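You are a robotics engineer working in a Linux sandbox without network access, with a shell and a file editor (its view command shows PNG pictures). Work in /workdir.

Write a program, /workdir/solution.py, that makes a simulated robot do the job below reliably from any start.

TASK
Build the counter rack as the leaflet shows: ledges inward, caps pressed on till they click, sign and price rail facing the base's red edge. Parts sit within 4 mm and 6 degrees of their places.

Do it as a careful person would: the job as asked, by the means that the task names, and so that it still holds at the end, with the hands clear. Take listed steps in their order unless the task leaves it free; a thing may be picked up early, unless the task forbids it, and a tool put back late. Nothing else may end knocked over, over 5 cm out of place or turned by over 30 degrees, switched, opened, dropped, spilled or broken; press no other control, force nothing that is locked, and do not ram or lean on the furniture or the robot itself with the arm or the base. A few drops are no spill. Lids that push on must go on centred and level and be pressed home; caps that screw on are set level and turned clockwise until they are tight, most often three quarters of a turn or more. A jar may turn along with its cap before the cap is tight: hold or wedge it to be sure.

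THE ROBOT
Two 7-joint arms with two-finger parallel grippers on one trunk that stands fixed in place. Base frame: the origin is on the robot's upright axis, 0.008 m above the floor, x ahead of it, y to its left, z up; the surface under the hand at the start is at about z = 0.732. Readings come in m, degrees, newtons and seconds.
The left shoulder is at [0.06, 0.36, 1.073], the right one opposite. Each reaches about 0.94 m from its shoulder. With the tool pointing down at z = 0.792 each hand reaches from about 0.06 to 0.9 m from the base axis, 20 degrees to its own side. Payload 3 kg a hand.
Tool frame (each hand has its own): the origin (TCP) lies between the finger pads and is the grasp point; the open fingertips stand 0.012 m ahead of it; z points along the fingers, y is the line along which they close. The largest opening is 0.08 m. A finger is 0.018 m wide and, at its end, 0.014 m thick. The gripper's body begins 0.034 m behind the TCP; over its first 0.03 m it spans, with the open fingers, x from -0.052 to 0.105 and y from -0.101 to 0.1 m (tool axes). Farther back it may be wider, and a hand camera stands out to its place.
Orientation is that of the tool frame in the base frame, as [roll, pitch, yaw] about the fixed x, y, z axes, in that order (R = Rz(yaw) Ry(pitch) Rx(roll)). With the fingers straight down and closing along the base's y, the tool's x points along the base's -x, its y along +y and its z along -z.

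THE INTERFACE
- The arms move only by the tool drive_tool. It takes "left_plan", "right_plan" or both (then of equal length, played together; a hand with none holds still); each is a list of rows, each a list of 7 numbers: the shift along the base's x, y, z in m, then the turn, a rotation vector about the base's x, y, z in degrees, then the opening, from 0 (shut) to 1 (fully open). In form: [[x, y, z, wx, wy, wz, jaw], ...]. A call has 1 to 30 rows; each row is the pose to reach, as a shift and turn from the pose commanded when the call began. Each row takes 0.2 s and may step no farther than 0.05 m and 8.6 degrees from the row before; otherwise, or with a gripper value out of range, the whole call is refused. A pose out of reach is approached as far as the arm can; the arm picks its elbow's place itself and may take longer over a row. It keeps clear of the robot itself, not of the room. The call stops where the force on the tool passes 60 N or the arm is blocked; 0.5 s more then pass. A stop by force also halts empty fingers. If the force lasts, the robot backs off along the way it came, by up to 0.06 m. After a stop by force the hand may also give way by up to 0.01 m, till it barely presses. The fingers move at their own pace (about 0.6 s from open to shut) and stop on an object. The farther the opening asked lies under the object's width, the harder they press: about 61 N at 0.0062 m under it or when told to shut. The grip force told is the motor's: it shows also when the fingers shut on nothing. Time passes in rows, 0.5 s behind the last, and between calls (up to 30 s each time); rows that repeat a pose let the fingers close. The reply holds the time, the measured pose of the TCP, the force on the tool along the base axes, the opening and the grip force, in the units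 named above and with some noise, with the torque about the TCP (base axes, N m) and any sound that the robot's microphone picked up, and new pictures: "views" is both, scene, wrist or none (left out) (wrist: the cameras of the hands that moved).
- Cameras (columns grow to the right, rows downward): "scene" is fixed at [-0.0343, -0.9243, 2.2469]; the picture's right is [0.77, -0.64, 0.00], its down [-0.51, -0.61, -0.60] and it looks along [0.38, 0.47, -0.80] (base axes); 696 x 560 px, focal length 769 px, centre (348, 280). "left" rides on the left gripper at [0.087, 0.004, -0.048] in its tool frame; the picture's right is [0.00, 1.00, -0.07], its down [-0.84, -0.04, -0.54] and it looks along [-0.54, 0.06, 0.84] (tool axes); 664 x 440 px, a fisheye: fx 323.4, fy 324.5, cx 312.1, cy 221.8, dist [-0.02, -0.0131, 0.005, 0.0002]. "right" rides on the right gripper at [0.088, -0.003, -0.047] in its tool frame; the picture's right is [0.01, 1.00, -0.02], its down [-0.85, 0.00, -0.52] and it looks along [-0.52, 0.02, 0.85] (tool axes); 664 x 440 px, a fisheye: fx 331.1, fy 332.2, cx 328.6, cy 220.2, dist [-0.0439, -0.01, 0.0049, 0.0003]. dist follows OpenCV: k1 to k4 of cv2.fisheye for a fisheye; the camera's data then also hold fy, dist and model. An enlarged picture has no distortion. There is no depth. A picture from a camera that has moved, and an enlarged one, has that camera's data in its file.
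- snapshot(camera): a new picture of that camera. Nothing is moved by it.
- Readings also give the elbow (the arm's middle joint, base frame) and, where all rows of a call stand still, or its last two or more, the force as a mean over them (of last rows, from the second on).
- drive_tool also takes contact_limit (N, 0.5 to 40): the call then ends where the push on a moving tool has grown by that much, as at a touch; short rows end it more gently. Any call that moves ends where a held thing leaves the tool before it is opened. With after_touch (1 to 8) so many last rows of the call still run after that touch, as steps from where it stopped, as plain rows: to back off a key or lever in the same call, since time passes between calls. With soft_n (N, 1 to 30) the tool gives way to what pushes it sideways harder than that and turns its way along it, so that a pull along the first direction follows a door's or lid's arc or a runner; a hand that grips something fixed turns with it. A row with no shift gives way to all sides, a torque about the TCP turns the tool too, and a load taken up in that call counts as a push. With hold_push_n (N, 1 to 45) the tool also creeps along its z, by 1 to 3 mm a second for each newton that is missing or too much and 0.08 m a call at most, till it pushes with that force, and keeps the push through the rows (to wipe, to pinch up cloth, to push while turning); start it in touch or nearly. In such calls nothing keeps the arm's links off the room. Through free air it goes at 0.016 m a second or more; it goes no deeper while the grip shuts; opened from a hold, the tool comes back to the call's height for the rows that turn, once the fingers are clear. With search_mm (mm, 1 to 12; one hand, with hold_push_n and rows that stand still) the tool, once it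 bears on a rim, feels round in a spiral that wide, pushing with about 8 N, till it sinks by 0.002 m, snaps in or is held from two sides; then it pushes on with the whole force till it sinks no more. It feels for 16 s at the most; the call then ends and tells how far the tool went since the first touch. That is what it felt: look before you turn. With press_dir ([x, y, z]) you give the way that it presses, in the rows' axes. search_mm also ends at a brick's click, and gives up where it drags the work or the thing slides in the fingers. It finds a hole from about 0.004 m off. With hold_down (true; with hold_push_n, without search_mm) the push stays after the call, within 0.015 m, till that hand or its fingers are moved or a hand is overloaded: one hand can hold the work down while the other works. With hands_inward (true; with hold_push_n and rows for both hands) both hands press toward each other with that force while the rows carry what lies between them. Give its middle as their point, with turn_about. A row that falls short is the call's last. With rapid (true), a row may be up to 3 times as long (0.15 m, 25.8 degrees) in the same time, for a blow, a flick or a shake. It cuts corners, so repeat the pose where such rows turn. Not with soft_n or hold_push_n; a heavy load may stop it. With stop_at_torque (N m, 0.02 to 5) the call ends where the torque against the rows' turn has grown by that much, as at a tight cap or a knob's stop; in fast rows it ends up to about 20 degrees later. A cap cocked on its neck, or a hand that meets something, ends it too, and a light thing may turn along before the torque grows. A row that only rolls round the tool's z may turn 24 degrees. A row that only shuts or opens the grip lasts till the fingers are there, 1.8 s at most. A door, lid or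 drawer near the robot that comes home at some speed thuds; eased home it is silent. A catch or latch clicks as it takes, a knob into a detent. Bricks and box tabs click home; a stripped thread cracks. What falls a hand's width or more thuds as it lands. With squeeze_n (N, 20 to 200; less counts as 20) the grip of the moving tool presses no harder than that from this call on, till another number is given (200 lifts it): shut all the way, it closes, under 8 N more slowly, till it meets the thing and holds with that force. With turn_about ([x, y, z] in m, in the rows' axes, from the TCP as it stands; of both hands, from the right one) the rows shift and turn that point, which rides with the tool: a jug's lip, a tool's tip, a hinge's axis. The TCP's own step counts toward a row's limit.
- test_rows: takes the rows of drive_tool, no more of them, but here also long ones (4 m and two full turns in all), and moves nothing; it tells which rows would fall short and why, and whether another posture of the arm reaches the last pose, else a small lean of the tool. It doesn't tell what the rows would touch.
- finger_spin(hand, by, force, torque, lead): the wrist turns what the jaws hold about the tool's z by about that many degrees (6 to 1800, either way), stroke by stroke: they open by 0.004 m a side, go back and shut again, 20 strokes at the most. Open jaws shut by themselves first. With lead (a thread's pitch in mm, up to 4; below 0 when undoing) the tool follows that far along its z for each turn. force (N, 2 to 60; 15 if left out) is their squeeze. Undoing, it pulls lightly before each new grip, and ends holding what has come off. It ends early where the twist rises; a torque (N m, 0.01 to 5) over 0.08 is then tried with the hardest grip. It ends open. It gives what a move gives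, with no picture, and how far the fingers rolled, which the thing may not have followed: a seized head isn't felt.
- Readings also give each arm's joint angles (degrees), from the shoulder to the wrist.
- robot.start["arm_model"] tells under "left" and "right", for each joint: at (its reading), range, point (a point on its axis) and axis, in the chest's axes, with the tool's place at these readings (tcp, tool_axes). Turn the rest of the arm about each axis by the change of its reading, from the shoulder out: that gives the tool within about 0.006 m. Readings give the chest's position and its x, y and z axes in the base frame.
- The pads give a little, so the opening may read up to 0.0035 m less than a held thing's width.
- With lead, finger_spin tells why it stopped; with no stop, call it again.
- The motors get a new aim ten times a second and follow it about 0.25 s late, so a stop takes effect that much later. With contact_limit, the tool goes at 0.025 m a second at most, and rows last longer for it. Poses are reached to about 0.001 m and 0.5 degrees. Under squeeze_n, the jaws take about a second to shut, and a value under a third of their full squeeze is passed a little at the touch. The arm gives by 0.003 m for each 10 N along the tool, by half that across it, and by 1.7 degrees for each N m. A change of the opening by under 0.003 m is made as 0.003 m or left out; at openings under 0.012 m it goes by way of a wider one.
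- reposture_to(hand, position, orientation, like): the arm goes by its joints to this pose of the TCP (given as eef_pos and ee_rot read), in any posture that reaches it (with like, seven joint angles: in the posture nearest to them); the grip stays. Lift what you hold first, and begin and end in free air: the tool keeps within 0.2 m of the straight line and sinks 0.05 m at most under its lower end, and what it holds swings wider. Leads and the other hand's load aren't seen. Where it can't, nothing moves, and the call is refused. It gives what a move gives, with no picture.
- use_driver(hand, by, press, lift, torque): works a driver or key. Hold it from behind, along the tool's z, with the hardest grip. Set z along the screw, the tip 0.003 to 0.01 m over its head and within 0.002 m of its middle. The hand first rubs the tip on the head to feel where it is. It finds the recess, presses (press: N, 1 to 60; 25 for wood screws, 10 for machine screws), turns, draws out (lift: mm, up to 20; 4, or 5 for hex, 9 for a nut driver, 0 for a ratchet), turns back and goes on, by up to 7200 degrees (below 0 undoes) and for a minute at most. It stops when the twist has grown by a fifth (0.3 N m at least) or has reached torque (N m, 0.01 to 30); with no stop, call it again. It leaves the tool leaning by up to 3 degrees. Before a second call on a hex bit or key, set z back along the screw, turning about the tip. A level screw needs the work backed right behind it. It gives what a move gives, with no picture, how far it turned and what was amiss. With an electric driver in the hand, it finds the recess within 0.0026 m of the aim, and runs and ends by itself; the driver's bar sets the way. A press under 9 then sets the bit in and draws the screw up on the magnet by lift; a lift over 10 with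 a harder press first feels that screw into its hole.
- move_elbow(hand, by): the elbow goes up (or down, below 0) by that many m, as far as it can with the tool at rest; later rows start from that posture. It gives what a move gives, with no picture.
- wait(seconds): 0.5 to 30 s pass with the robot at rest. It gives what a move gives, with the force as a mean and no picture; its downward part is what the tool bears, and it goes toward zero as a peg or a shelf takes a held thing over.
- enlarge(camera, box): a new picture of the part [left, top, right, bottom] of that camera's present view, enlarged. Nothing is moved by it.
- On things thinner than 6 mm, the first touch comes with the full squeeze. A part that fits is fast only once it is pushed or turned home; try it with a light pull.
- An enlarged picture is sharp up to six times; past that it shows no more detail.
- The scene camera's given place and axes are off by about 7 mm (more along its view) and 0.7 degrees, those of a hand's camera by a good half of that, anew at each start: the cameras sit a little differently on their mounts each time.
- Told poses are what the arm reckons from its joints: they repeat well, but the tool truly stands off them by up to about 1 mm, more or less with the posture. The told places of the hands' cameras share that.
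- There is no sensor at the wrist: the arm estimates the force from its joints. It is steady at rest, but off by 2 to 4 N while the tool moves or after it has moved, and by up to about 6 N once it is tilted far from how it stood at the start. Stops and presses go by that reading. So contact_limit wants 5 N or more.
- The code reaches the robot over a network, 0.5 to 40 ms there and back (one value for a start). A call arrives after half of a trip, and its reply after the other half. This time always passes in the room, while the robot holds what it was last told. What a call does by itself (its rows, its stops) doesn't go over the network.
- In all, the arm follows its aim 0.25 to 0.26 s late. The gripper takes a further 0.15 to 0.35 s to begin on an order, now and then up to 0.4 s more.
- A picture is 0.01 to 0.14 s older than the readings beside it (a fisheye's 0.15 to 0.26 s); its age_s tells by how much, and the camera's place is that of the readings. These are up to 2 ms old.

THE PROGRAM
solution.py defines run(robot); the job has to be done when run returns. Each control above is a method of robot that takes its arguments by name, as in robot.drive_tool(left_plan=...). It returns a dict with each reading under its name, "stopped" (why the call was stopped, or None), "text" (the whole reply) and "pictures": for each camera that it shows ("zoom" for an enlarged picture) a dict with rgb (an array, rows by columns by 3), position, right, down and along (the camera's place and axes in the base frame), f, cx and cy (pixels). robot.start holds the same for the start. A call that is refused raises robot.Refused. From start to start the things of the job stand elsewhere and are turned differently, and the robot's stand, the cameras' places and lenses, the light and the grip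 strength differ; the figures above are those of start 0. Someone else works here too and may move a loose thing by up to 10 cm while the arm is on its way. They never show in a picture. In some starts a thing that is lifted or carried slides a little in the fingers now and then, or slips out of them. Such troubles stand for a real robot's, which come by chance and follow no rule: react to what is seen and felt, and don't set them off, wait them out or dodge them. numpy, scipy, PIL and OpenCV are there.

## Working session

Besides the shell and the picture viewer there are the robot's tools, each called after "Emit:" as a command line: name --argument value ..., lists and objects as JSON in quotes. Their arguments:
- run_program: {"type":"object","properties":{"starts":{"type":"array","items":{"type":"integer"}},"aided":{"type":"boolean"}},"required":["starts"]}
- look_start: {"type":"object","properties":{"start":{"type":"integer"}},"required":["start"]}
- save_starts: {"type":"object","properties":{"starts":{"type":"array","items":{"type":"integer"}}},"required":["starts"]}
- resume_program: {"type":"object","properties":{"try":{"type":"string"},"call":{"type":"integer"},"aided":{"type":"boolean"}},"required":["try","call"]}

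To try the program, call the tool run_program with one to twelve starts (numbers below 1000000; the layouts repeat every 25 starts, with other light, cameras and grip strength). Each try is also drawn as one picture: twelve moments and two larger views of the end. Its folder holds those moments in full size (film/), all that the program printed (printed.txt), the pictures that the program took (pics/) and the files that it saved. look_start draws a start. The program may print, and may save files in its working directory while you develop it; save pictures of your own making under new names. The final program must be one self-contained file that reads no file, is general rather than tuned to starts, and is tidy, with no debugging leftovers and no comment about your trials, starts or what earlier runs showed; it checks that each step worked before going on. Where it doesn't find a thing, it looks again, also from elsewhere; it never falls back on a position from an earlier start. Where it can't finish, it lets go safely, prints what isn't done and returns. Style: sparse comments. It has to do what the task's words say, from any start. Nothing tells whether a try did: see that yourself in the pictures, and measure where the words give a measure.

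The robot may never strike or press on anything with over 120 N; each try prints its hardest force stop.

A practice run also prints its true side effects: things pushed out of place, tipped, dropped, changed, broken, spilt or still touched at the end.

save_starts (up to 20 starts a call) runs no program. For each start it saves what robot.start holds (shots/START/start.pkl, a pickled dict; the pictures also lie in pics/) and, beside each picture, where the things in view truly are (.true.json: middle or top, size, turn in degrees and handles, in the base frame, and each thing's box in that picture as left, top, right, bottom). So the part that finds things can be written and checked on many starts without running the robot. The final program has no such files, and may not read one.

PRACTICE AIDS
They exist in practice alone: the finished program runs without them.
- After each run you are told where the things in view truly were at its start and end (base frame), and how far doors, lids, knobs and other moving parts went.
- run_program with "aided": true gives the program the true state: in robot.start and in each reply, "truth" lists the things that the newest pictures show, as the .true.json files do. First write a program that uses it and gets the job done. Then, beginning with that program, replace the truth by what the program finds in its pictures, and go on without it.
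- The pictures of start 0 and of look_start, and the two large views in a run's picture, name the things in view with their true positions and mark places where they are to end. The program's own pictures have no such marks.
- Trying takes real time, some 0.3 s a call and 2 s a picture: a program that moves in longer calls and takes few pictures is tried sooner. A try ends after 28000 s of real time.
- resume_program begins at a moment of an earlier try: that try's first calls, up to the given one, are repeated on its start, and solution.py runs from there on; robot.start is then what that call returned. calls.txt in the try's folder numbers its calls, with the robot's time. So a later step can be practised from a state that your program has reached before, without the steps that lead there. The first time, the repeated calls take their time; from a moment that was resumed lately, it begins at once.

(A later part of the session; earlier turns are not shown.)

```bash
cd /workdir && cat src/h_handle*
```

```text
# ---------------------------------------------------------------- handling

DRAWN = 36 * MM


class Fitter(Cell):
    """Takes, passes, sets down and mounts parts."""

    def __init__(self, robot):
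        super().__init__(robot)
        self.reserved, self.planned = [], []
        self.ways_to_free = [self.uncover, self.draw_clear]

    def source(self, arm, thing, grasps, room=None):
        tools = [[hover(thing, grasp, by) for by in (0.04, 0)] for grasp in grasps]
        return Station(room or self.room(), arm, grasps, tools)

    def targets(self, arm, grasps, seats, leeway=0.0):
        room, barred = self.room(), [undercuts(seats[0].kind, grasp) for grasp in grasps]
        for seat, symmetry in itertools.product(seats, seats[0].kind.symmetries):
            target = Station(room, arm, grasps, carrying(grasps, seat.way(symmetry)), leeway)
            target.effort[np.flatnonzero(barred)] = np.inf
            yield target, seat, symmetry

    def look_again(self, arm, thing, within):
        """Makes sure that the thing still stands as the plan took it to."""
        expected = thing.pose
        if not self.confirm([self.glance(arm, thing.corners)], thing):
            thing.lost = True
            raise Trouble(f"a {thing.kind.name} is not where it was")
        if np.any(np.greater(apart(thing.pose, expected), (within, within / MM))):
            raise Trouble(f"a {thing.kind.name} stands otherwise than it seemed")

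    def seize(self, arm, thing, grasp):
        """Shuts the fingers on the thing, after a last look at it."""
        with arm.attempt(hover(thing, grasp, 0)):
            self.travel(arm, hover(thing, grasp, 0.04))
            self.look_again(arm, thing, 6 * MM)
            roomy = self.room().finger_gap(hover(thing, grasp, 2 * MM), opening(grasp.width, True)) > 2.9 * MM
            arm.jaw = opening(grasp.width, roomy)
            arm.go(hover(thing, grasp, 0.024))
            arm.trim(0.7 * MM)
            if arm.reaches(hover(thing, grasp, -0.8 * MM * (tilt_of(thing.pose) > 8)), 5 * MM):
                arm.set_jaw(0.0)
                print('   width %.1f %.1f'%(arm.width*1e3,grasp.width*1e3))  #D
                if max(MM, 0.6 * grasp.width - 3 * MM) < arm.width < grasp.width + 4.5 * MM:
                    return
                arm.set_jaw(opening(max(grasp.width, arm.width)))
            thing.lost = True
            arm.go(hover(thing, grasp, 0.04))
            raise Trouble(f"the fingers missed a {thing.kind.name}")

    def way_out(self, arm, lift):
        """Tool poses that lift what was just seized, after drawing it out from under anything that overhangs it."""
        room = self.room()

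        def least_gap(*moves):
            way = filled_in([pose(at=move) @ arm.aim for move in moves], 5 * MM)
            return min(room.arm_gap(arm, T) for T in way)

        if not arm.held.in_stand and least_gap(0.3 * lift, lift, lift + 0.06 * EZ) < 0:
            for length, up, yaw in itertools.product(np.arange(0.01, 0.16, 0.015), (0.1, 0.4), range(0, 360, 20)):
                out = length * turn(EZ, yaw)[:3, 0]
                moves = up * lift, up * lift + out, lift + out
                if least_gap(*moves[:2]) > -0.5 * MM and least_gap(0.4 * lift + out, 0.2 * EZ + out) > 6 * MM:
                    return [pose(at=move) @ arm.aim for move in moves]
        return [pose(at=lift) @ arm.aim]

    def take(self, arm, thing, grasp):
        print('take',thing.kind.name,arm.hand,thing.centre,round(tilt_of(thing.pose)),grasp.tool[:3,3]*1e3,grasp.tool[:3,2])  #D
        self.seize(arm, thing, grasp)
        thing.taken_from = thing.pose
        lift = (hover(thing, grasp, 0.035) - hover(thing, grasp, 0))[:3, 3]
        arm.take_hold(thing, grasp)
        # A leaning grip swings the thing's foot aside, and its stand with it: bring both back first.
        swung = (thing.pose - thing.taken_from)[:3, 3] * (1, 1, 0)
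        if np.linalg.norm(swung) > 3 * MM:
            arm.go(pose(at=-swung) @ arm.aim, step=5 * MM)
        arm.go(*self.way_out(arm, lift), step=8 * MM)
        if tilt_of(thing.taken_from) > 8:
            self.check_grip(arm, [self.glance(arm, thing.corners)], rolled=True)

    def rake(self, arm, thing, move, riders, grasps):
        """Draws a thing along with the fingertips, and with it the riders; False if the hand has no room for it."""
        way = [raised(thing.pose, 0.05), thing.pose, pose(at=move + 3.5 * MM * unit(move)) @ thing.pose]
        _, hook = best_grasp(Station(self.room(thing), arm, grasps, carrying(grasps, way[:2])),
                             Station(self.room(*riders), arm, grasps, carrying(grasps, way[1:])))
        if not hook:
            return False
        ((above, hooked, drawn),) = carrying([hook], way)
        print('rake',thing.kind.name,move*1e3,hooked[:3,3],hooked[:3,2],hooked[:3,0],round(hook.cost,1))  #D
        with arm.attempt(hooked):
            arm.open_wide()
            self.travel(arm, above)
            self.look_again(arm, thing, 3 * MM)
            arm.set_jaw(opening(hook.width))
            arm.trim()
            arm.reaches(hooked)
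            if apart(arm.pose, hooked)[0] > 7 * MM:
                arm.go(above, step=0.012)
                raise Trouble(f"the fingertips don't get behind the {thing.kind.name}")
            arm.go(hooked)
            arm.reaches(drawn, 2 * MM, 35 if thing.kind is BASE else 18)
            for rider in riders:
                rider.pose = pose(at=move) @ rider.pose
            arm.go(pose(at=-2 * MM * unit(move)) @ arm.aim, raised(arm.aim, 0.05), step=0.012)
            self.look_again(arm, thing, 0.015)
        return True

    def can_slide(self, thing, move):
        room = Room(self.besides(*self.riders(thing)))
        way = filled_in([raised(thing.pose, 2 * MM), pose(at=move + 2 * MM * EZ) @ thing.pose], 4 * MM)
        gaps = [room.gap(thing.moved(T)) for T in way]
        return min(gaps) >= min(gaps[0] - 0.5 * MM, 2 * MM) and self.bench.margin(thing.centre + move) > 0.02

    def draw_clear(self, thing):
        """Draws a thing that no hand can take to where one can, or else toward open bench; False if there is no way to."""
        arm, grasps = self.nearer_arm(thing.centre), all_grasps(thing)

        def drawback(move):
            drawn = thing.moved(pose(at=move) @ thing.pose)
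            cost, _ = best_grasp(self.source(arm, drawn, grasps, self.room(thing, parts=[drawn])))
            along = abs(unit(move) @ thing.pose[:3, :3] @ thing.kind.length)
            askew = along * np.sqrt(abs(1 - along ** 2))
            return min(cost, 14) + 8 * askew + 40 * np.linalg.norm((arm.shoulder + 0.62 * EX - drawn.centre)[:2])

        moves = [length * turn(EZ, yaw)[:3, 0] for length in (0.07, 0.04, 0.02) for yaw in range(0, 360, 15)]
        return any(self.rake(arm, thing, move, [thing], hooks(thing, move))
                   for move in sorted((move for move in moves if self.can_slide(thing, move)), key=drawback))

    def uncover(self, thing):
        """Pushes the rack a little aside from a thing that has fallen behind it; False if there is no way to."""
        base, nearer = self.rack.base, self.nearer_arm(thing.centre)
        behind, aside, _ = base.local(thing.centre)
        for arm in (nearer, self.other(nearer)) if behind > 0.08 and abs(aside) < 0.2 else []:
            away = -arm.side * base.pose[:3, 1]
            if -0.02 < (base.centre - self.planned[0].centre) @ away < 0.14 and self.can_slide(base, 0.06 * away):
                if self.rake(arm, base, 0.06 * away, self.rack.things, shoves(base, arm.side)):
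                    return True
        return False

    def work_free(self, thing):
        """Makes room to take a thing, by turns in either way; False if there is none."""
        self.ways_to_free.reverse()
        return any(way(thing) for way in self.ways_to_free)

    def draw_stand(self):
        """Draws the stand of the sign a little nearer, by the price rail in it; False if it can come no nearer."""
        riders = [thing for thing in self.things if thing.kind is SIGN_STAND or thing.kind is not POST and thing.in_stand]
        room = Room(self.besides(*riders))
        for rail in (thing for thing in riders if thing.kind is RAIL):
            arm = self.nearer_arm(rail.centre)
            inward = unit(rail.pose[:3, 1] * rail.local(arm.shoulder)[1] * (1, 1, 0))
            for length in np.arange(DRAWN - (rail.pose - rail.home)[:3, 3] @ inward, 0.012, -4 * MM):
                if all(room.gap(rider.moved(pose(at=length * inward) @ rider.pose)) > 3 * MM for rider in riders):
                    return self.rake(arm, rail, length * inward, riders, hooks(rail, inward, 0.045, [0]))
        return False

    def check_grip(self, arm, views, rolled=False):
        """Measures how the thing sits between the fingers; True if it has slid."""
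        thing, tool, others = arm.held, arm.pose, self.besides(arm.held)
        play, corners = 0.4 * len(views) ** 2, thing.corners
        worth, best = best_fit(views, [thing.moved(thing.pose)], 3 * (play, 0.25), others, 2.5 * MM, tool)
        each = [support([view], [best], others) for view in views]
        if min(each) < 0.8:
            guesses = [thing.moved(tool @ shift(x * MM, 0, z * MM) @ turn(EY, pitch) @ arm.grip)
                       for x, z, pitch in itertools.product((-6, 0, 6), (0, 5), range(-15, 16, 5))]
            if rolled:
                guesses += [thing.turned(thing.kind.length, roll) for roll in range(-60, 61, 15)]
            play = 3 if rolled else 0.25
            for guess in guesses:
                fit_pose(views, guess, (4, play, 4, 2 * play, 4, play), others, 4 * MM, tool)
            slid_worth, slid = likeliest(views, [best, *filter(arm.pinches, guesses)], others)
            gains = np.subtract([support([view], [slid], others) for view in views], each)
            if slid_worth > worth + 0.1: print('   slid',round(worth,2),round(slid_worth,2),gains)  #D
            if slid_worth > worth + 0.1 and gains.mean() > 0.08 and gains[0] > (0.05 if thing.kind is CAP else -0.05):
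                worth, best = slid_worth, slid
        D=inv(tool)@best.pose@inv(arm.grip);print('   grip %.2f'%worth,np.array(each),D[:3,3]*1e3,np.degrees(rotvec(D[:3,:3])))  #D
        if worth > CLEAR:
            arm.grip, thing.pose = inv(tool) @ best.pose, best.pose
        return np.abs(thing.corners - corners).max() > 2 * MM

    def line_up(self, arm):
        """Measures the rack against the hand, and returns the pictures."""
        near, far = self.watch(arm, np.vstack([self.rack.corners, arm.held.corners]))
        before=self.rack.base.pose;aim=far.pose  #D
        worth = self.rack.track([near], self.things, 2.5 * MM)
        self.rack.register(far, self.things)
        print('   track %.2f %.2f'%(worth,support([far],self.rack.things[:5],self.things)),(self.rack.base.pose-before)[:2,3]*1e3,round(apart(self.rack.base.pose,before)[1],2),round(apart(aim,far.pose)[1],2))  #D
        if max(worth, support([far], self.rack.things[:5], self.things)) < CLEAR:
            raise Trouble("the rack has moved")
        self.rack.take_up_play([near, far], self.things)
        return [near, far]

    def advance(self, arm, seat, symmetry, k, passed):
        """Lines the held thing up and brings it along one leg of the seat's way."""
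        beside, between = (k == n and seat.steps[1][0] > 0 for n in (1, 2))
        for nudge in (0, 1.5, -1.5) if beside else (0, 0):
            views = self.line_up(arm)
            if not between and self.check_grip(arm, views) and beside:
                # Down here the posts hide too much of a beam to tell how it has slid.
                arm.go(passed[0])
                self.check_grip(arm, self.line_up(arm))
            (tools,) = carrying([arm.hold], seat.way(shift(x=nudge * MM) @ symmetry))
            if not best_grasp(Station(self.room(), arm, [arm.hold], [tools], (1.5 + abs(nudge) + between) * MM))[1]:
                raise Trouble(f"the {seat.name} has shifted in the fingers")
            arm.go(tools[k])
            arm.trim(0.4 * MM if beside else 0.6 * MM)
            passed[k:], force = [tools[k]], arm.force
            # The force reading drifts, so a first touch may be false.
            arrived = arm.reaches(tools[k + 1]) or arm.reaches(tools[k + 1])
            if not arrived: print('   touch',k,nudge,arm.force,(arm.pose-tools[k+1])[:3,3]*1e3)  #D
            D=inv(seat.way(symmetry)[k+1])@arm.held.pose;print('   leg',k,D[:3,3]*1e3,np.degrees(rotvec(D[:3,:3])),arm.force)  #D
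            if arrived and not (beside and np.linalg.norm((arm.force - force)[:2]) > 7):
                arm.grip = arm.grip @ shift(x=-nudge * MM)
                return
            arm.go(tools[k], step=0.012)
        raise Trouble(f"the {seat.name} does not go in")

    def press_home(self, arm):
        """Presses down, harder and harder, till a click is heard; False if it jams instead."""
        top = arm.aim
        for _ in range(23):
            sunk = (top - arm.pose)[2, 3]
            if arm.heard_click or arm.force[2] > 52 or sunk > 8 * MM or arm.drive([raised(arm.aim, -2.5 * MM)]):
                break
        print('   pressed',arm.heard_click,arm.force,(top-arm.pose)[2,3]*1e3)  #D
        arm.go(raised(top, min(0.5 * MM - sunk, 0)), step=6 * MM)
        return arm.heard_click or sunk > 4 * MM

    def press_with_tips(self, arm, cap):
        """Presses on the middle of a cap that has slid in the grip, with the lowest edge of the shut fingers."""
        edge = 9 * MM * np.clip(10 * arm.aim[2, 0], -1, 1)
        tool = pose(arm.aim[:3, :3], cap.frame(z=17)[:3, 3]) @ shift(edge, 0, -12 * MM)
        arm.set_jaw(0.0)
        arm.go(raised(tool, 0.012))
        if arm.reaches(tool, 2 * MM):
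            self.press_home(arm)
        arm.go(raised(tool, 0.04))
        arm.open_wide()

    def mount(self, arm, seat, symmetry):
        thing, passed = arm.held, []
        print('mount',seat.name,arm.hand)  #D
        (tools,) = carrying([arm.hold], seat.way(symmetry))
        with arm.attempt(tools[-1]):
            self.travel(arm, tools[0])
            arm.heard = ""
            try:
                for k in range(len(tools) - 1):
                    self.advance(arm, seat, symmetry, k, passed)
                if thing.kind is CAP and not self.press_home(arm):
                    raise Trouble(f"the {seat.name} jams")
                arm.let_go()
                seat.thing, thing.pose = thing, seat.place() @ symmetry
            finally:
                arm.go(*passed[::-1], step=0.012)
        if thing.kind is CAP and not arm.heard_click:
            seat.thing, thing.lost = None, True
            self.press_with_tips(arm, thing)
            if not arm.heard_click:
                raise Trouble(f"the {seat.name} does not click")
            seat.thing, thing.lost = thing, False
        near, far = self.watch(arm, self.rack.corners)
        self.rack.register(far, self.things)
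        if not self.check_seat([near, far], seat):
            raise Trouble(f"the {seat.name} may not sit right")

    def straighten(self, seat):
        """Pushes a sign that has tipped forward on its beam back with one finger, and lets it settle slowly."""
        grasps, room = square_grasps(seat.kind, self.scale), self.room(seat.thing)
        way = [seat.place() @ shift(0, y * MM, z * MM) for y, z in ((0, 45), (0, 0), (13.5, 0), (5.5, 0))]
        _, grasp, arm = min(((*best_grasp(Station(room, arm, grasps, carrying(grasps, way), MM)), arm)
                             for arm in self.arms), key=first)
        if not grasp:
            raise Trouble(f"no hand reaches the {seat.name}")
        ((above, around, pushed, eased),) = carrying([grasp], way)
        print('straighten',arm.hand,grasp.tool[:3,3]*1e3)  #D
        with arm.attempt(eased):
            arm.jaw = grasp.width + 16 * MM
            self.travel(arm, above)
            arm.trim()
            if arm.reaches(around):
                arm.reaches(pushed, MM)
                arm.go(eased, step=0.3 * MM)
            arm.go(around, above, step=6 * MM)

    def meeting_spots(self):
        """Points in the air over the bench for passing things, each with a cost."""
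        base, spots = self.rack.base, []
        for x, y, z in itertools.product((0.56, 0.64), (-0.24, -0.12, 0, 0.12, 0.24), (0.2, 0.33)):
            spot = np.array([x, y, self.bench.level + z])
            over_rack = np.all(np.abs(base.local(spot)[:2]) < (0.14, 0.19))
            if self.bench.margin(spot) > 0.05 and (z > 0.3 or not over_rack):
                spots.append((spot, over_rack + z))
        return spots

    def plan_passing(self, giver, hold, seats):
        """Cost, the other hand's grasp and where they can meet; a grasp that can mount the thing comes first."""
        taker = self.other(giver)
        grasps = square_grasps(seats[0].kind, self.scale)
        meeting = Meeting(self.meeting_spots(), giver, hold, taker, grasps)
        cost, grasp = min((best_grasp(target, meeting) for target, _, _ in self.targets(taker, grasps, seats)), key=first)
        if not grasp:
            cost, grasp = best_grasp(meeting)
            cost += 10
        return cost, grasp, meeting

    def pass_over(self, giver, seats):
        """Passes the held thing to the other hand; False if the hands have no way to meet."""
        taker, thing, room = self.other(giver), giver.held, self.room()
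        _, grasp, meeting = self.plan_passing(giver, giver.hold, seats)
        for _, place in meeting.ranked(grasp) if grasp else []:
            tools = place @ inv(giver.grip), place @ grasp.tool
            if (room.arm_gap(giver, tools[0]) >= AMPLE and room.arm_gap(taker, tools[1]) >= AMPLE
                    and Room(giver.limbs(tools[0])).hand_gap(taker, tools[1]) >= AMPLE
                    and Room(taker.limbs(tools[1])).hand_gap(giver, tools[0]) >= AMPLE):
                break
        else:
            return False
        print('pass',place[:3,3],tools[0][:3,2],tools[1][:3,2],grasp.tool[:3,3]*1e3)  #D
        self.park(taker)
        self.follow(giver, tools[0])
        taker.jaw = opening(grasp.width, True)
        self.follow(taker, tools[1] @ shift(z=-0.05))
        self.check_grip(giver, self.look_together(giver, thing.corners), rolled=True)
        tool = thing.pose @ grasp.tool
        taker.go(tool @ shift(z=-0.03))
        taker.trim()
        if taker.reaches(tool):
            taker.set_jaw(0.0)
        print('   width %.1f %.1f'%(taker.width*1e3,grasp.width*1e3),taker.force)  #D
        leaver = taker
        if not taker.jaw and abs(taker.width - grasp.width) < 3 * MM:
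            taker.take_hold(thing, grasp)
            leaver = giver
        leaver.let_go()
        leaver.go(leaver.aim @ shift(z=-0.05), step=0.012)
        self.park(leaver)
        if leaver is taker:
            giver.balks += 2
            raise Trouble(f"the other hand missed the {thing.kind.name}")
        return True

    def free_places(self, thing, attitude, clearance):
        """Poses for the thing on bare bench, those close to other things and to the thing itself first."""
        chart = Chart(*IN_REACH, 2 * MM)
        free = np.ones(chart.shape, np.uint8)
        for points in [*self.reserved, *(other.corners for other in self.besides(thing))]:
            cv2.fillConvexPoly(free, cv2.convexHull(np.int32(chart.pixel(points).round())), 0)
        space = ndimage.distance_transform_edt(np.pad(free, 1))[1:-1, 1:-1] * chart.step
        space = np.float32(np.minimum(space, self.bench.margin(chart.xy)))
        spots, places, costs = chart.xy[::4, ::4], [], []
        spots = spots[space[::4, ::4] >= min(clearance, space[::4, ::4].max())]
        for yaw in range(0, 360, 15):
            T = turn(EZ, yaw) @ pose(attitude)
            outline = thing.moved(T).world(np.vstack([thing.kind.skin[::25], thing.kind.corners]))
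            gaps = sample(space, chart.pixel(spots[:, None] + outline[:, :2]))
            cost = 6 * gaps.mean(1) + np.linalg.norm(spots - thing.pose[:2, 3], axis=1) + 3e-4 * apart(T, thing.pose)[1]
            cost += 0.5 * ramp(self.bench.margin(spots), 0.09, 0.02) ** 2
            bare = gaps.min(1) > clearance
            places += [pose(T[:3, :3], (*spot, self.bench.level - outline[:, 2].min())) for spot in spots[bare]]
            costs += list(cost[bare])
        return np.reshape(places, (-1, 4, 4))[np.argsort(costs)]

    def handy_places(self, arm, thing, hold, attitude, clearances=(0.021,)):
        """The free places where the hand can set the thing down, and take it again once the rack stands."""
        room = self.room(thing, parts=self.planned)
        for clearance in clearances:
            places = self.free_places(thing, attitude, clearance)
            tools = np.stack([raised(places, 0.04), places], axis=1) @ inv(hold.grip)
            reach = np.linalg.norm(places[:, :2, 3] - arm.shoulder[:2], axis=1)
            easy = np.flatnonzero((reach < 0.77) & (arm.strain(tools[:, 1]) < 0.9))
            if len(easy):
                bare = Station(Room([], self.bench), arm, [hold], tools[easy[:1]], 2 * MM).crowding(0)
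                for k in sorted(easy[::len(easy) // 3000 + 1], key=lambda k: reach[k] > 0.7) if bare < np.inf else []:
                    if best_grasp(Station(room, arm, [hold], tools[[k]], 2 * MM * (bare > 0)))[0] < hold.cost + bare + 3:
                        yield places[k]

    def set_down(self, arm, place):
        thing = arm.held
        print('set down',thing.kind.name,place[:2,3],round(tilt_of(place)))  #D
        with arm.attempt(place @ inv(arm.grip)):
            self.travel(arm, raised(place, 0.04) @ inv(arm.grip))
        self.check_grip(arm, [self.glance(arm, thing.corners)])
        arm.reaches(raised(place, 6 * MM) @ inv(arm.grip), 5 * MM)
        arm.reaches(raised(place, -0.5 * MM) @ inv(arm.grip), 2 * MM)
        arm.let_go()
        arm.go(raised(arm.aim, 0.04), step=0.012)
        thing.pose = place
        if not self.confirm([self.glance(arm, thing.corners)], thing):
            thing.lost = True
            raise Trouble(f"a {thing.kind.name} did not stay as it was set down")
```

```bash
cd /workdir && cat src/d_arm*; cat dev/s.sh dev/p.sh
```

```text
# ---------------------------------------------------------------- arms

DOWN = pose(np.diag([-1.0, 1.0, -1.0]))
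Posture = namedtuple("Posture", "elbow wrist spare_reach roll bend spin forearm")


def tool_pose(at, yaw=0.0, pitch=0.0, roll=0.0):
    """Fingers down and the camera toward the robot at zero; pitch lifts the camera's side."""
    return upright(*at, yaw) @ DOWN @ turn(EY, pitch) @ turn(EX, roll)


def lean_and_yaw(T):
    axis = np.cross(-EZ, T[:3, 2])
    lean = unit(axis) * np.arctan2(np.linalg.norm(axis), -T[2, 2])
    return lean, yaw_of(twist([0, 0, 0, *-lean]) @ T @ DOWN)


def fingers(tool, width):
    return [Thing(FINGER, tool @ turn(EZ, side) @ shift(y=width / 2)) for side in (0, 180)]


def hand_parts(tool, width):
    return [Thing(HAND, tool), *fingers(tool, width)]


def drive_arms(robot, plans, **options):
    """Plays each arm's poses as rows; returns why the arms stopped short, or None."""
    for row in range(0, max(map(len, plans.values())), 30):
        parts = {arm: poses[row:row + 30] for arm, poses in plans.items()}
        reply = robot.drive_tool(**{f"{arm.hand}_plan": arm.rows(part) for arm, part in parts.items()}, **options)
        stopped = reply["stopped"] or next(iter(re.findall("out of reach|leant on something", reply["text"])), None)
        for arm, part in parts.items():
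            arm.read(reply)
            arm.aim = arm.pose if stopped else part[-1]
            arm.check_hold()
        if stopped:
            return stopped
    return None


class Arm:
    def __init__(self, robot, hand):
        self.robot, self.hand = robot, hand
        start = robot.start
        model = start["arm_model"][hand]
        chest = pose(np.transpose(start["chest axes"]), start["chest position"])
        self.points, self.axes = apply(chest, model["point"]), np.array(model["axis"]) @ chest[:3, :3].T
        self.rest, self.spin_range = np.array(model["at"]), model["range"][6]
        self.mount, self.offsets, self.misses, self.balks = np.eye(4), np.zeros(7), [], 0
        self.held, self.grip, self.heard, self.lookout = None, np.eye(4), "", None
        self.read(start)
        self.aim, self.jaw = self.pose, self.width
        self.shoulder, elbow, wrist = self.points[[0, 3, 5]]
        self.upper, self.fore = np.linalg.norm(elbow - self.shoulder), np.linalg.norm(wrist - elbow)
        self.droop = np.arccos(abs(unit(wrist - elbow) @ self.axes[4]))
        wrist = apply(inv(self.pose), wrist)
        self.crank, self.neck = np.hypot(*wrist[:2]), -wrist[2]
        self.sense = np.sign(self.axes[6] @ self.pose[:3, 2])
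        self.side = np.sign(self.shoulder[1])
        self.lens, self.gains = View(start["pictures"][hand]), np.ones(3)
        self.bracket = inv(self.pose) @ self.lens.told

    def read(self, reply):
        def own(name):
            return np.array(reply[f"{self.hand}_{name}"], float)

        told = pose(Rotation.from_euler("xyz", own("ee_rot"), degrees=True).as_matrix(), own("eef_pos"))
        self.force, self.width = own("contact_force"), float(own("gripper_width"))
        T, self.screws = np.eye(4), np.zeros((7, 6))
        for k, angle in enumerate(own("joint angles") - self.rest):
            axis = T[:3, :3] @ self.axes[k]
            self.screws[k] = *np.cross(apply(T, self.points[k]), axis), *axis
            T = T @ pose(at=self.points[k]) @ turn(self.axes[k], angle) @ pose(at=-self.points[k])
        self.told, self.reply = told, reply
        self.heard += reply["text"]
        if self.held:
            self.held.pose = self.pose @ self.grip

    def check_hold(self):
        if self.held and self.width < MM:
            thing, self.held = self.held, None
            thing.lost = True
            raise Trouble(f"a {thing.kind.name} slipped out of the fingers")

    @property
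    def pose(self):
        return twist(self.offsets @ self.screws) @ self.told

    @property
    def camera(self):
        return self.bracket @ self.mount

    def posture(self, poses):
        """How the arm stands for each pose, with the elbow up."""
        poses = np.reshape(poses, (-1, 4, 4))
        z = poses[:, :3, 2]
        flange = poses[:, :3, 3] - self.neck * z
        forearm, bend = unit(unit(flange - self.shoulder) - 0.5 * EZ), 180
        for _ in range(4):
            back = -unit(forearm - (forearm * z).sum(1, keepdims=True) * z)
            wrist = flange + self.crank * back
            span = np.linalg.norm(wrist - self.shoulder, axis=1, keepdims=True)
            out = (wrist - self.shoulder) / span
            up = unit(EZ - out[:, 2:] * out)
            rise = np.arccos(np.clip((self.fore ** 2 + span ** 2 - self.upper ** 2) / (2 * self.fore * span), -1, 1))
            elbow = wrist - self.fore * (np.cos(rise) * out - np.sin(rise) * up)
            forearm = np.cos(rise + self.droop) * out - np.sin(rise + self.droop) * up
            bend = np.minimum(bend, np.degrees(np.arctan2(-(forearm * back).sum(1), (forearm * z).sum(1))))
        x = poses[:, :3, 0]
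        spin = self.sense * np.degrees(np.arctan2((np.cross(back, x) * z).sum(1), (back * x).sum(1)))
        roll = np.degrees(np.arccos(np.clip((np.cross(z, back) * np.cross(up, out)).sum(1), -1, 1)))
        middle, spare = np.mean(self.spin_range), self.upper + self.fore - span[:, 0]
        return Posture(elbow, wrist, spare, roll, bend, middle + wrap(spin - middle), forearm)

    def strain(self, poses):
        """0 for a comfortable pose, 1 at the limit of what the arm can do."""
        _, _, spare, roll, bend, spin, _ = self.posture(poses)
        room = np.minimum(spin - self.spin_range[0], self.spin_range[1] - spin)
        return np.max([0 * spare, (0.04 - spare) / 0.034, (spare - 0.38) / 0.06, (roll - 100) / 35,
                       (28 - bend) / 22, (bend - 120) / 35, (28 - room) / 20], axis=0)

    def between(self, A, B, step, angle, eased=False):
        """Poses from A (left out) to B, turning the way round that the last joint allows."""
        (lean_a, yaw_a), (lean_b, yaw_b) = lean_and_yaw(A), lean_and_yaw(B)
        spun = -self.sense * np.diff(self.posture([A, B]).spin)[0]
        yaw = spun + wrap(yaw_b - yaw_a - spun)
        turned = abs(yaw) + np.degrees(np.linalg.norm(lean_b - lean_a))
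        n = max(1, int(np.ceil(max(apart(A, B)[0] / step, turned / angle))))
        far = apart(A, B)[0] > 5 * MM or turned > 2
        paces = [0.3, 0.7] + [1] * (n - 2) + [0.6, 0.25] if eased and far else [1] * n
        return [twist([*(A[:3, 3] + k * (B - A)[:3, 3]), *(lean_a + k * (lean_b - lean_a))])
                @ turn(EZ, yaw_a + k * yaw) @ DOWN for k in np.cumsum(paces) / sum(paces)]

    def limbs(self, tool):
        _, (wrist,), *_, (forearm,) = self.posture(tool)
        hinge = unit(np.cross(tool[:3, 2], wrist - tool[:3, 3]))
        return [Thing(kind, pose(np.column_stack([np.cross(hinge, z), -self.side * hinge, z]), wrist))
                for kind, z in ((WRIST, tool[:3, 2]), (FOREARM, -forearm))]

    @property
    def parts(self):
        return hand_parts(self.pose, self.width) + self.limbs(self.pose)

    def rows(self, poses):
        return np.array([[*(T - self.aim)[:3, 3], *np.degrees(rotvec(T[:3, :3] @ self.aim[:3, :3].T)),
                          np.clip(self.jaw / 0.08, 0, 1)] for T in poses]).tolist()

    def drive(self, poses, **options):
        return drive_arms(self.robot, {self: poses}, **options)

    def go(self, *goals, step=0.035):
        legs = [(A, B) for A, B in zip((self.aim, *goals), goals) if not np.allclose(A, B)]
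        stopped = self.drive([T for A, B in legs for T in self.between(A, B, step, 7.5, eased=True)])
        if stopped and np.any(np.greater(apart(self.pose, goals[-1]), (2 * MM, 1))):
            raise Trouble(f"the {self.hand} arm stopped on its way ({stopped})")

    def swing(self, goal):
        """Goes a long way in stages, and brings the elbow back up where it has sagged."""
        for stage in self.between(self.aim, goal, 0.25, 130):
            self.go(stage)
            if np.linalg.norm(self.posture(self.pose).elbow - self.reply[f"{self.hand}_elbow"]) > 0.035:
                self.read(self.robot.move_elbow(hand=self.hand, by=0.3))
                self.check_hold()

    def reaches(self, goal, step=4 * MM, force=8):
        """Feels its way to the goal; False if a touch ends the move short of it."""
        touched = self.drive(self.between(self.aim, goal, step, 2), contact_limit=force)
        return not touched or apart(self.pose, goal)[0] < 2.5 * MM

    def trim(self, within=0.6 * MM):
        """Takes out what the tool, or the far corners of what it holds, stand off their aim."""
        goal = self.aim
        points = self.held.moved(self.grip).corners if self.held else box(0.03, 0.03, 0.0)
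        for _ in range(3):
            miss = (np.abs(apply(goal, points) - apply(self.pose, points)) * (1, 1, 0.4)).max()
            if miss < within:
                break
            gain = 1.0 if miss > 1.5 * MM else 0.55
            turned = rotvec(goal[:3, :3] @ self.pose[:3, :3].T)
            step = twist(gain * np.append((goal - self.pose)[:3, 3], turned))
            if self.drive([pose(step[:3, :3] @ self.aim[:3, :3], self.aim[:3, 3] + step[:3, 3])]):
                return
        self.aim = goal

    def set_jaw(self, width, **options):
        self.jaw = width
        return self.drive([self.aim], **options)

    def open_wide(self):
        if not self.held and self.jaw < 0.08:
            self.set_jaw(0.08)

    @contextlib.contextmanager
    def attempt(self, tool):
        """Remembers the pose if what is tried there fails, so that the next plan differs."""
        try:
            yield
        except Trouble:
            self.misses.append(tool)
            self.balks += 1
            raise

    def take_hold(self, thing, grasp):
        off = inv(self.pose) @ thing.pose @ grasp.tool
        self.held, self.balks = thing, 0
        self.grip = twist(np.append(off[:3, 3], rotvec(off[:3, :3])) * (1, 0, 1, 0, 1, 0)) @ grasp.grip

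    def pinches(self, thing):
        """Whether a thing in that pose would lie against both pads."""
        x, y, z = apply(inv(self.pose), thing.world(thing.kind.skin)).T
        y = y[(np.abs(x) < 11 * MM) & (np.abs(z - 3.5 * MM) < 10 * MM)]
        return len(y) > 0 and np.allclose((-y.min(), y.max()), self.width / 2, atol=4 * MM)

    def let_go(self):
        self.held = None
        self.set_jaw(opening(max(self.width, 5 * MM)))

    @property
    def hold(self):
        return Grasp(inv(self.grip), self.grip, self.width, 0)

    @property
    def heard_click(self):
        return bool(re.search("heard:.*(snap|click)", self.heard))

    def stands_at(self, T):
        return T is not None and np.all(np.less(apart(self.aim, T), (0.01, 3)))

    def rest_for(self, seconds=0.5):
        self.read(self.robot.wait(seconds=seconds))
        self.check_hold()

    def viewpoint(self, target, distance, yaw=0.0, pitch=0.0, roll=0.0):
        """Tool pose from which the camera looks at the target."""
        T = tool_pose((0, 0, 0), yaw, pitch, roll)
        return pose(at=target - apply(T @ self.camera, distance * EZ)) @ T

    def look(self, points=None, size=380, margin=15):
        """An enlarged picture round the points, or of the middle of the camera's view."""
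        lens = self.lens
        lens.told = self.pose @ self.bracket
        lens.correct(self.mount)
        low, high = lens.c - size / 2, lens.c + size / 2
        if points is not None:
            uv = np.clip(lens.project(points), lens.c - 235, lens.c + 235)
            low, high = uv.min(0) - margin, uv.max(0) + margin
            grow = np.maximum(max(110, *(high - low) / 2) - (high - low), 0) / 2
            low, high = low - grow, high + grow
        low, high = np.clip(low, 0, lens.size - 40), np.clip(high, 40, lens.size)
        reply = self.robot.enlarge(camera=self.hand, box=[int(k) for k in (*low, *high)])
        self.heard += reply["text"]
        view = View(reply["pictures"]["zoom"], self.hand, self.pose, self.width, self.screws)
        view.rgb = cv2.transform(view.rgb, np.diag(self.gains))
        view.correct(self.mount, self.offsets)
        return view
# summary of a run: sh dev/s.sh 016
for d in runs/$1_start*; do echo "== $d seated $(grep -c seated $d/printed.txt) $(grep 'seated sign' $d/printed.txt | tail -1 | grep -o 'tilt.*')"; grep -E "Setback|touch|pressed F|LEANT|Error|Trouble:|DROP|pass|rake|built|Not done" $d/printed.txt | grep -v "rail stands other" | cut -c1-${W:-90} | head -${2:-20}; done
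# sh dev/p.sh 017_0 from to [t]: printed lines between two call numbers (t: trace too)
d=runs/$(echo $1 | sed 's/_/_start/')
( awk -F'[[/]' -v a=$2 -v b=$3 '$2>=a && $2<=b {print $2, $0}' $d/printed.txt | grep -v seated; [ -n "$4" ] && awk -v a=$2 -v b=$3 '$1>=a && $1<=b {$2="";$3="";$4="";print $1,$0}' $d/trace.txt ) | sort -s -n -k1,1 | cut -d' ' -f2- | cut -c1-${W:-140}
```

```bash
cd /workdir && cat src/g_cell*
```

```text
# ---------------------------------------------------------------- moving about and keeping stock

# Where a hand looks (x, y to its own side, height over the bench), from how far, and its yaw and pitch.
SURVEY = ((0.72, 0.52, 0, 0.45, 0, 10), (0.80, 0.47, 0.13, 0.38, 30, 0), (0.82, 0.38, 0.13, 0.38, 0, -3),
          (0.80, 0.33, 0.13, 0.38, -35, -3), (0.70, 0.22, 0, 0.48, 0, 20), (0.74, -0.02, 0, 0.45, -20, 3),
          (0.62, 0.10, 0, 0.34, -90, 25), (0.60, 0.22, 0, 0.36, -170, 25), (0.66, 0.32, 0, 0.42, -90, 0),
          (0.62, 0.34, 0, 0.36, 70, 15))
STOCK = ((POST, 4, 12), (LONG, 4, 0), (SHORT, 4, 0), (BOARD, 2, 0), (CAP, 4, 0), (RAIL, 1, 18), (SIGN, 1, 18))
IN_REACH = (0.43, -0.85), (1.02, 0.75)
CLEAR = 0.55


def clearness(thing):
    """The support from which a loose thing counts as seen; less for one that has been doubted wrongly."""
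    return (CLEAR if thing.kind in (BASE, BOARD) else 0.72) - thing.credit


def rocked(thing, by):
    """A copy of the thing and, if it sits on its channel, copies tipped either way."""
    ridge = thing.frame(z=13)
    leans = (0, -by, by) if thing.kind in (SIGN, RAIL) and tilt_of(thing.pose) < 12 else [0]
    return [thing.moved(ridge @ turn(EX, lean) @ inv(ridge) @ thing.pose) for lean in leans]


class Cell:
    """The two arms, and what is known of the things on the bench."""

    def __init__(self, robot):
        self.robot, self.arms = robot, [Arm(robot, hand) for hand in HANDS]
        self.bench, self.scale = Bench(0.74, [(-1, 0, 0)]), 1.0
        self.stock, self.rack, self.palette = [], None, None
        self.sweeps = itertools.cycle(((0, 0), (-0.02, 12), (0.01, -12)))

    @property
    def things(self):
        return [thing for thing in self.stock if not thing.lost]

    @property
    def lost(self):
        return [thing for thing in self.stock if thing.lost]

    @property
    def loose(self):
        return [thing for thing in self.besides(*self.rack.things, *(arm.held for arm in self.arms)) if thing.kind.tint]

    def besides(self, *things):
        return [thing for thing in self.things if thing not in things]

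    def riders(self, thing):
        return self.rack.things if thing is self.rack.base else [thing]

    def relocate(self, thing, place):
        motion = place @ inv(thing.pose)
        for rider in self.riders(thing):
            rider.pose = motion @ rider.pose

    def other(self, arm):
        return self.arms[arm is self.arms[0]]

    def nearer_arm(self, point):
        return min(self.arms, key=lambda arm: np.linalg.norm(arm.shoulder - point) - bool(arm.held))

    def room(self, *without, parts=()):
        return Room([*self.besides(*without, *(arm.held for arm in self.arms)), *parts], self.bench)

    def follow(self, arm, goal, parts=()):
        distance, angle = apart(arm.aim, arm.pose)
        if distance > 2 * MM or angle > 1:
            arm.aim = arm.pose
        way = self.room(parts=[*parts, *self.other(arm).parts]).route(arm, arm.aim, goal)
        if way is None:
            raise Trouble(f"the {arm.hand} arm has no clear way")
        for corner in way:
            arm.swing(corner)

    def travel(self, arm, goal):
        other = self.other(arm)
        if other.jaw and not other.stands_at(other.lookout):
            self.park(other)
        self.follow(arm, goal)

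    def park(self, arm):
        home = tool_pose((0.38, arm.side * 0.55, 1.1))
        if not arm.stands_at(home):
            self.follow(arm, home)

    def is_free(self, room, arm, tool):
        return min(room.finger_gap(tool, 0.08), room.arm_gap(arm, tool)) >= AMPLE

    def watch(self, arm, points):
        """Pictures of the points on the rack, from the hand itself and from the other one, which looks from aside."""
        other = self.other(arm)
        if not other.stands_at(other.lookout):
            target, room = self.rack.base.frame(z=160)[:3, 3], self.room(parts=arm.parts)
            poses = [other.viewpoint(target, distance, -other.side * yaw, pitch)
                     for yaw in (45, 55, 65, 75) for pitch in (-25, -15, -5) for distance in (0.52, 0.58)]
            other.lookout = next((T for T in poses if other.strain(T) < 0.6 and self.is_free(room, other, T)), poses[-1])
            self.follow(other, other.lookout)
            other.open_wide()
        return self.look_together(arm, points)

    def look_together(self, arm, points):
        arm.rest_for()
        other = self.other(arm)
        other.read(arm.reply)
        near, far = arm.look(points), other.look(points)
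        near.blockers, far.blockers = other.parts, arm.parts
        return [near, far]

    def glance(self, arm, points=None):
        arm.rest_for()
        return arm.look(points)

    def inspect(self, points, count, distance, parts=()):
        """Pictures of the points from several sides, as far as there are free places to look from."""
        target, room, views = (points.min(0) + points.max(0)) / 2, self.room(parts=parts), []
        arm = self.nearer_arm(target)
        self.park(self.other(arm))
        poses = np.array([arm.viewpoint(target, distance * far, yaw, pitch)
                          for far in (1, 1.25, 1.6) for yaw in range(0, 360, 20) for pitch in (-15, 0, 15)])
        eyes = (poses @ arm.camera)[:, :3, 3] - target
        strain = arm.strain(poses)
        cost = np.where(strain < 0.7, strain / 3 + np.linalg.norm(eyes, axis=1) / distance - unit(eyes)[:, 2], np.inf)
        while len(views) < count and cost.min() < np.inf:
            spins = arm.posture(poses).spin - arm.posture(arm.aim).spin
            k = np.argmin(cost + np.abs(spins) / 250 + 2 * np.linalg.norm((poses - arm.aim)[:, :3, 3], axis=1))
            cost[k] = np.inf
            if self.is_free(room, arm, poses[k]):
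                self.follow(arm, poses[k], parts)
                arm.open_wide()
                views.append(self.glance(arm, points))
                views[-1].blockers = [arm.held.moved(arm.held.pose)] if arm.held else []
                cost += 3 * ramp(unit(eyes) @ unit(eyes[k]), 0.78, 1)
        return views

    def sweep(self):
        """Pictures of the whole bench, from other places each time."""
        views, (back, turned) = [], next(self.sweeps)
        for arm in self.arms:
            self.park(self.other(arm))
            for x, y, z, distance, yaw, pitch in SURVEY:
                target = np.array([x + back, arm.side * y, self.bench.level + z])
                goal = arm.viewpoint(target, distance, arm.side * yaw + turned, pitch)
                if arm.strain(goal) < 1 and self.is_free(self.room(), arm, goal):
                    self.follow(arm, goal)
                    arm.open_wide()
                    views.append(self.glance(arm))
        return views

    def survey(self):
        for arm in self.arms:
            arm.gains = arm.gains * white_balance(arm.look())
            print('gains',arm.gains)  #D
        views, calibration = self.sweep(), Calibration(self.bench.level)
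        calibration.improve(views, Chart(*IN_REACH, 1.4 * MM), 24, 1.5 * MM)
        chart = Chart(*IN_REACH, 2 * MM)
        bases = locate(chart, views, BASE, 0.98, calibration.level, least=0.2)
        if not bases:
            raise Trouble("the base is not in sight")
        base = bases[0]
        size_up(views, base, calibration.level)
        boards = locate(chart, views, BOARD, base.scale, calibration.level, 2, bases)
        calibration.improve(views, Chart(*IN_REACH, 0.8 * MM), 5, 0.2 * MM, bases + boards)
        for arm in self.arms:
            arm.mount, arm.offsets = calibration.errors(arm.hand)
        size_up(views, base, calibration.level)
        level, self.scale, self.rack = calibration.level, base.scale, Rack(base)
        self.stock = [base, find_leaflet(views, base)]
        for kind, count, height in STOCK:
            found = locate(chart, views, kind, self.scale, level + height * MM * self.scale, count, self.things)
            if not found:
                raise Trouble(f"no {kind.name} is in sight")
            self.stock += found
            for _ in range(count - len(found)):
                self.stock.append(found[0].moved(found[0].pose))
                self.stock[-1].lost = True
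            if kind is POST:
                middle = np.mean([post.pose[:2, 3] for post in found], axis=0)
                self.stock.append(Thing(POST_STAND, upright(*middle, level, yaw_of(found[0].pose)), self.scale))
            if height:
                self.stock += [Thing(POST_CUP if kind is POST else SIGN_STAND, t.pose, self.scale) for t in found]
        for thing in self.loose:
            thing.lost = support(best_views(views, thing, self.things), [thing], self.things) < clearness(thing)
        self.bench = find_bench(views, level, self.loose)
        posts = [thing for thing in self.loose if thing.kind is POST]
        close = self.inspect(np.concatenate([post.corners for post in posts]), 2, 0.3)
        for post in posts * 2:
            self.confirm(close, post)
        clear = {thing.kind for thing in self.things}
        self.palette = Palette(views, self.things + [thing for thing in self.lost if thing.kind not in clear], self.bench)

    def confirm(self, views, thing):
        """Refits a loose thing, also which way round it stands; False if the views don't show it there or close by."""
        others = self.besides(thing)
        guesses = [thing.turned(EZ, yaw) for yaw in {POST: QUARTERS, LONG: (0, 180), SHORT: (0, 180)}.get(thing.kind, [0])]
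        worth, best = best_fit(views, guesses, (2, 2, 0, 0, 0, 2), others, 3 * MM)
        if worth < 0.8:
            jogged = [tipped.moved(shift(x * MM, y * MM) @ tipped.pose) for guess in guesses for tipped in rocked(guess, 5)
                      for x, y in itertools.product(range(-14, 15, 7), repeat=2)]
            new_worth, new = best_fit(views, jogged, others=others, slack=5 * MM)
            print('   jogged',round(worth,2),round(new_worth,2),(new.pose-thing.pose)[:2,3]*1e3)  #D
            taken = any(overlap(new, twin) for twin in others if twin.kind is new.kind)
            if new_worth > max(worth + 0.1, 0.78) and not taken:
                worth, best = new_worth, new
        print('   confirm',thing.kind.name,round(worth,2),(best.pose-thing.pose)[:2,3]*1e3,round(apart(thing.pose,best.pose)[1],2))  #D
        if worth < clearness(thing):
            return False
        self.relocate(thing, best.pose)
        return True

    def shows(self, views, thing):
        """Whether the views would show enough of the thing to judge it."""
        points = thing.world(thing.kind.skin[::len(thing.kind.skin) // 40])
        shares = [in_sight(view, points, self.besides(thing), -0.5 * MM).mean() for view in views]
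        return sum(share for share in shares if share > 0.4) > 1.2

    def search(self, thing):
        """Looks for a lost thing where it was last, then all over the bench, and checks on the things round it."""
        spot = np.append(thing.centre[:2], self.bench.level + 0.07)
        views = self.inspect(spot + box(0.17, 0.17, 0.07), 4, 0.34)
        if not self.recognise(views, thing, Chart(spot - 0.3, spot + 0.3, 3 * MM)):
            views += self.sweep()
            if not self.recognise(views, thing, Chart(*IN_REACH, 4 * MM)):
                if all(other.taken_from is other.home for other in self.stock):
                    self.palette = None
                raise Trouble(f"a {thing.kind.name} is nowhere to be seen")
        for other in self.loose:
            if other is not thing and self.shows(views, other):
                other.lost = not self.confirm(best_views(views, other, self.things), other)

    def recognise(self, views, thing, chart):
        """Finds the thing in the views and makes sure of it from close by, which adds to the views."""
        known = self.besides(*self.riders(thing))
        seats = [seat for seat in self.rack.open_seats() if seat.kind is thing.kind]
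        hints = [thing.pose, thing.taken_from, *(seat.place() for seat in seats)]
        worth, seen = hunt(Haze(self.palette, chart, views, thing.kind, known), views, thing, known, hints)
        if worth < 0.35:
            return False
        parts = [rider.moved(seen.pose @ inv(thing.pose) @ rider.pose) for rider in self.riders(thing)]
        points = np.concatenate([seen.corners + offset for offset in box(0.012, 0.012, 0.0)])
        close = self.inspect(points, 3, 0.19 + seen.radius / 2, parts)
        chart = Chart(points.min(0) - 0.06, points.max(0) + 0.06, 2 * MM)
        haze = Haze(self.palette, chart, close + best_views(views, seen, known, 3), thing.kind, known)
        views += close
        worth, seen = hunt(haze, views, thing, known, [seen.pose, *hints])
        stayed = np.abs(seen.corners - thing.corners).max() < 3 * MM
        thing.credit = min(thing.credit + 0.06, 0.18) if stayed else 0.0
        if len(close) < 2 or worth < (CLEAR + clearness(thing)) / 2:
            return False
        if thing is self.rack.base:
            seen.pose = upright(*seen.pose[:2, 3], self.bench.level, yaw_of(seen.pose))
        self.relocate(thing, seen.pose)
        thing.lost = False
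        for seat in seats:
            if seat.kind is not CAP and seat.holds(thing):
                seat.thing, thing.pose = thing, seat.nearest(thing)
        return True

    def check_seat(self, views, seat):
        """Whether the views show the seat's part sitting in it."""
        thing, others = seat.thing, self.besides(seat.thing)
        worth, seen = best_fit(views, rocked(thing, 4), (2, 2, 2, 1.5, 1.5, 1.5), others)
        D=inv(seat.nearest(seen))@seen.pose;print('   seated',seat.name,round(worth,2),D[:3,3]*1e3,np.degrees(rotvec(D[:3,:3])),faces_right(views, seen, others),"tilt %.1f"%tilt_of(seen.pose))  #D
        seat.tilt = tilt_of(seen.pose)
        return worth >= CLEAR and seat.holds(seen) and faces_right(views, seen, others)

    def check_rack(self, count):
        """Looks the rack over, refits it and gives up the parts that don't sit in their seats."""
        views = self.inspect(self.rack.corners, count, 0.3)
        before=self.rack.base.pose  #D
        worth = self.rack.track(views, self.things, 8 * MM)
        print('   rack',round(worth,2),(self.rack.base.pose-before)[:2,3]*1e3,round(apart(self.rack.base.pose,before)[1],2))  #D
        if worth < CLEAR:
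            self.rack.base.lost = True
            raise Trouble("the rack is not where it was")
        self.rack.take_up_play(views, self.things)
        for seat in self.rack.seats[::-1]:
            if seat.thing and seat.kind is not CAP and self.shows(views, seat.thing) and not self.check_seat(views, seat):
                if self.rack.bears_nothing(seat):
                    seat.thing.lost, seat.thing = True, None
                    raise Trouble(f"the {seat.name} does not sit right")
```

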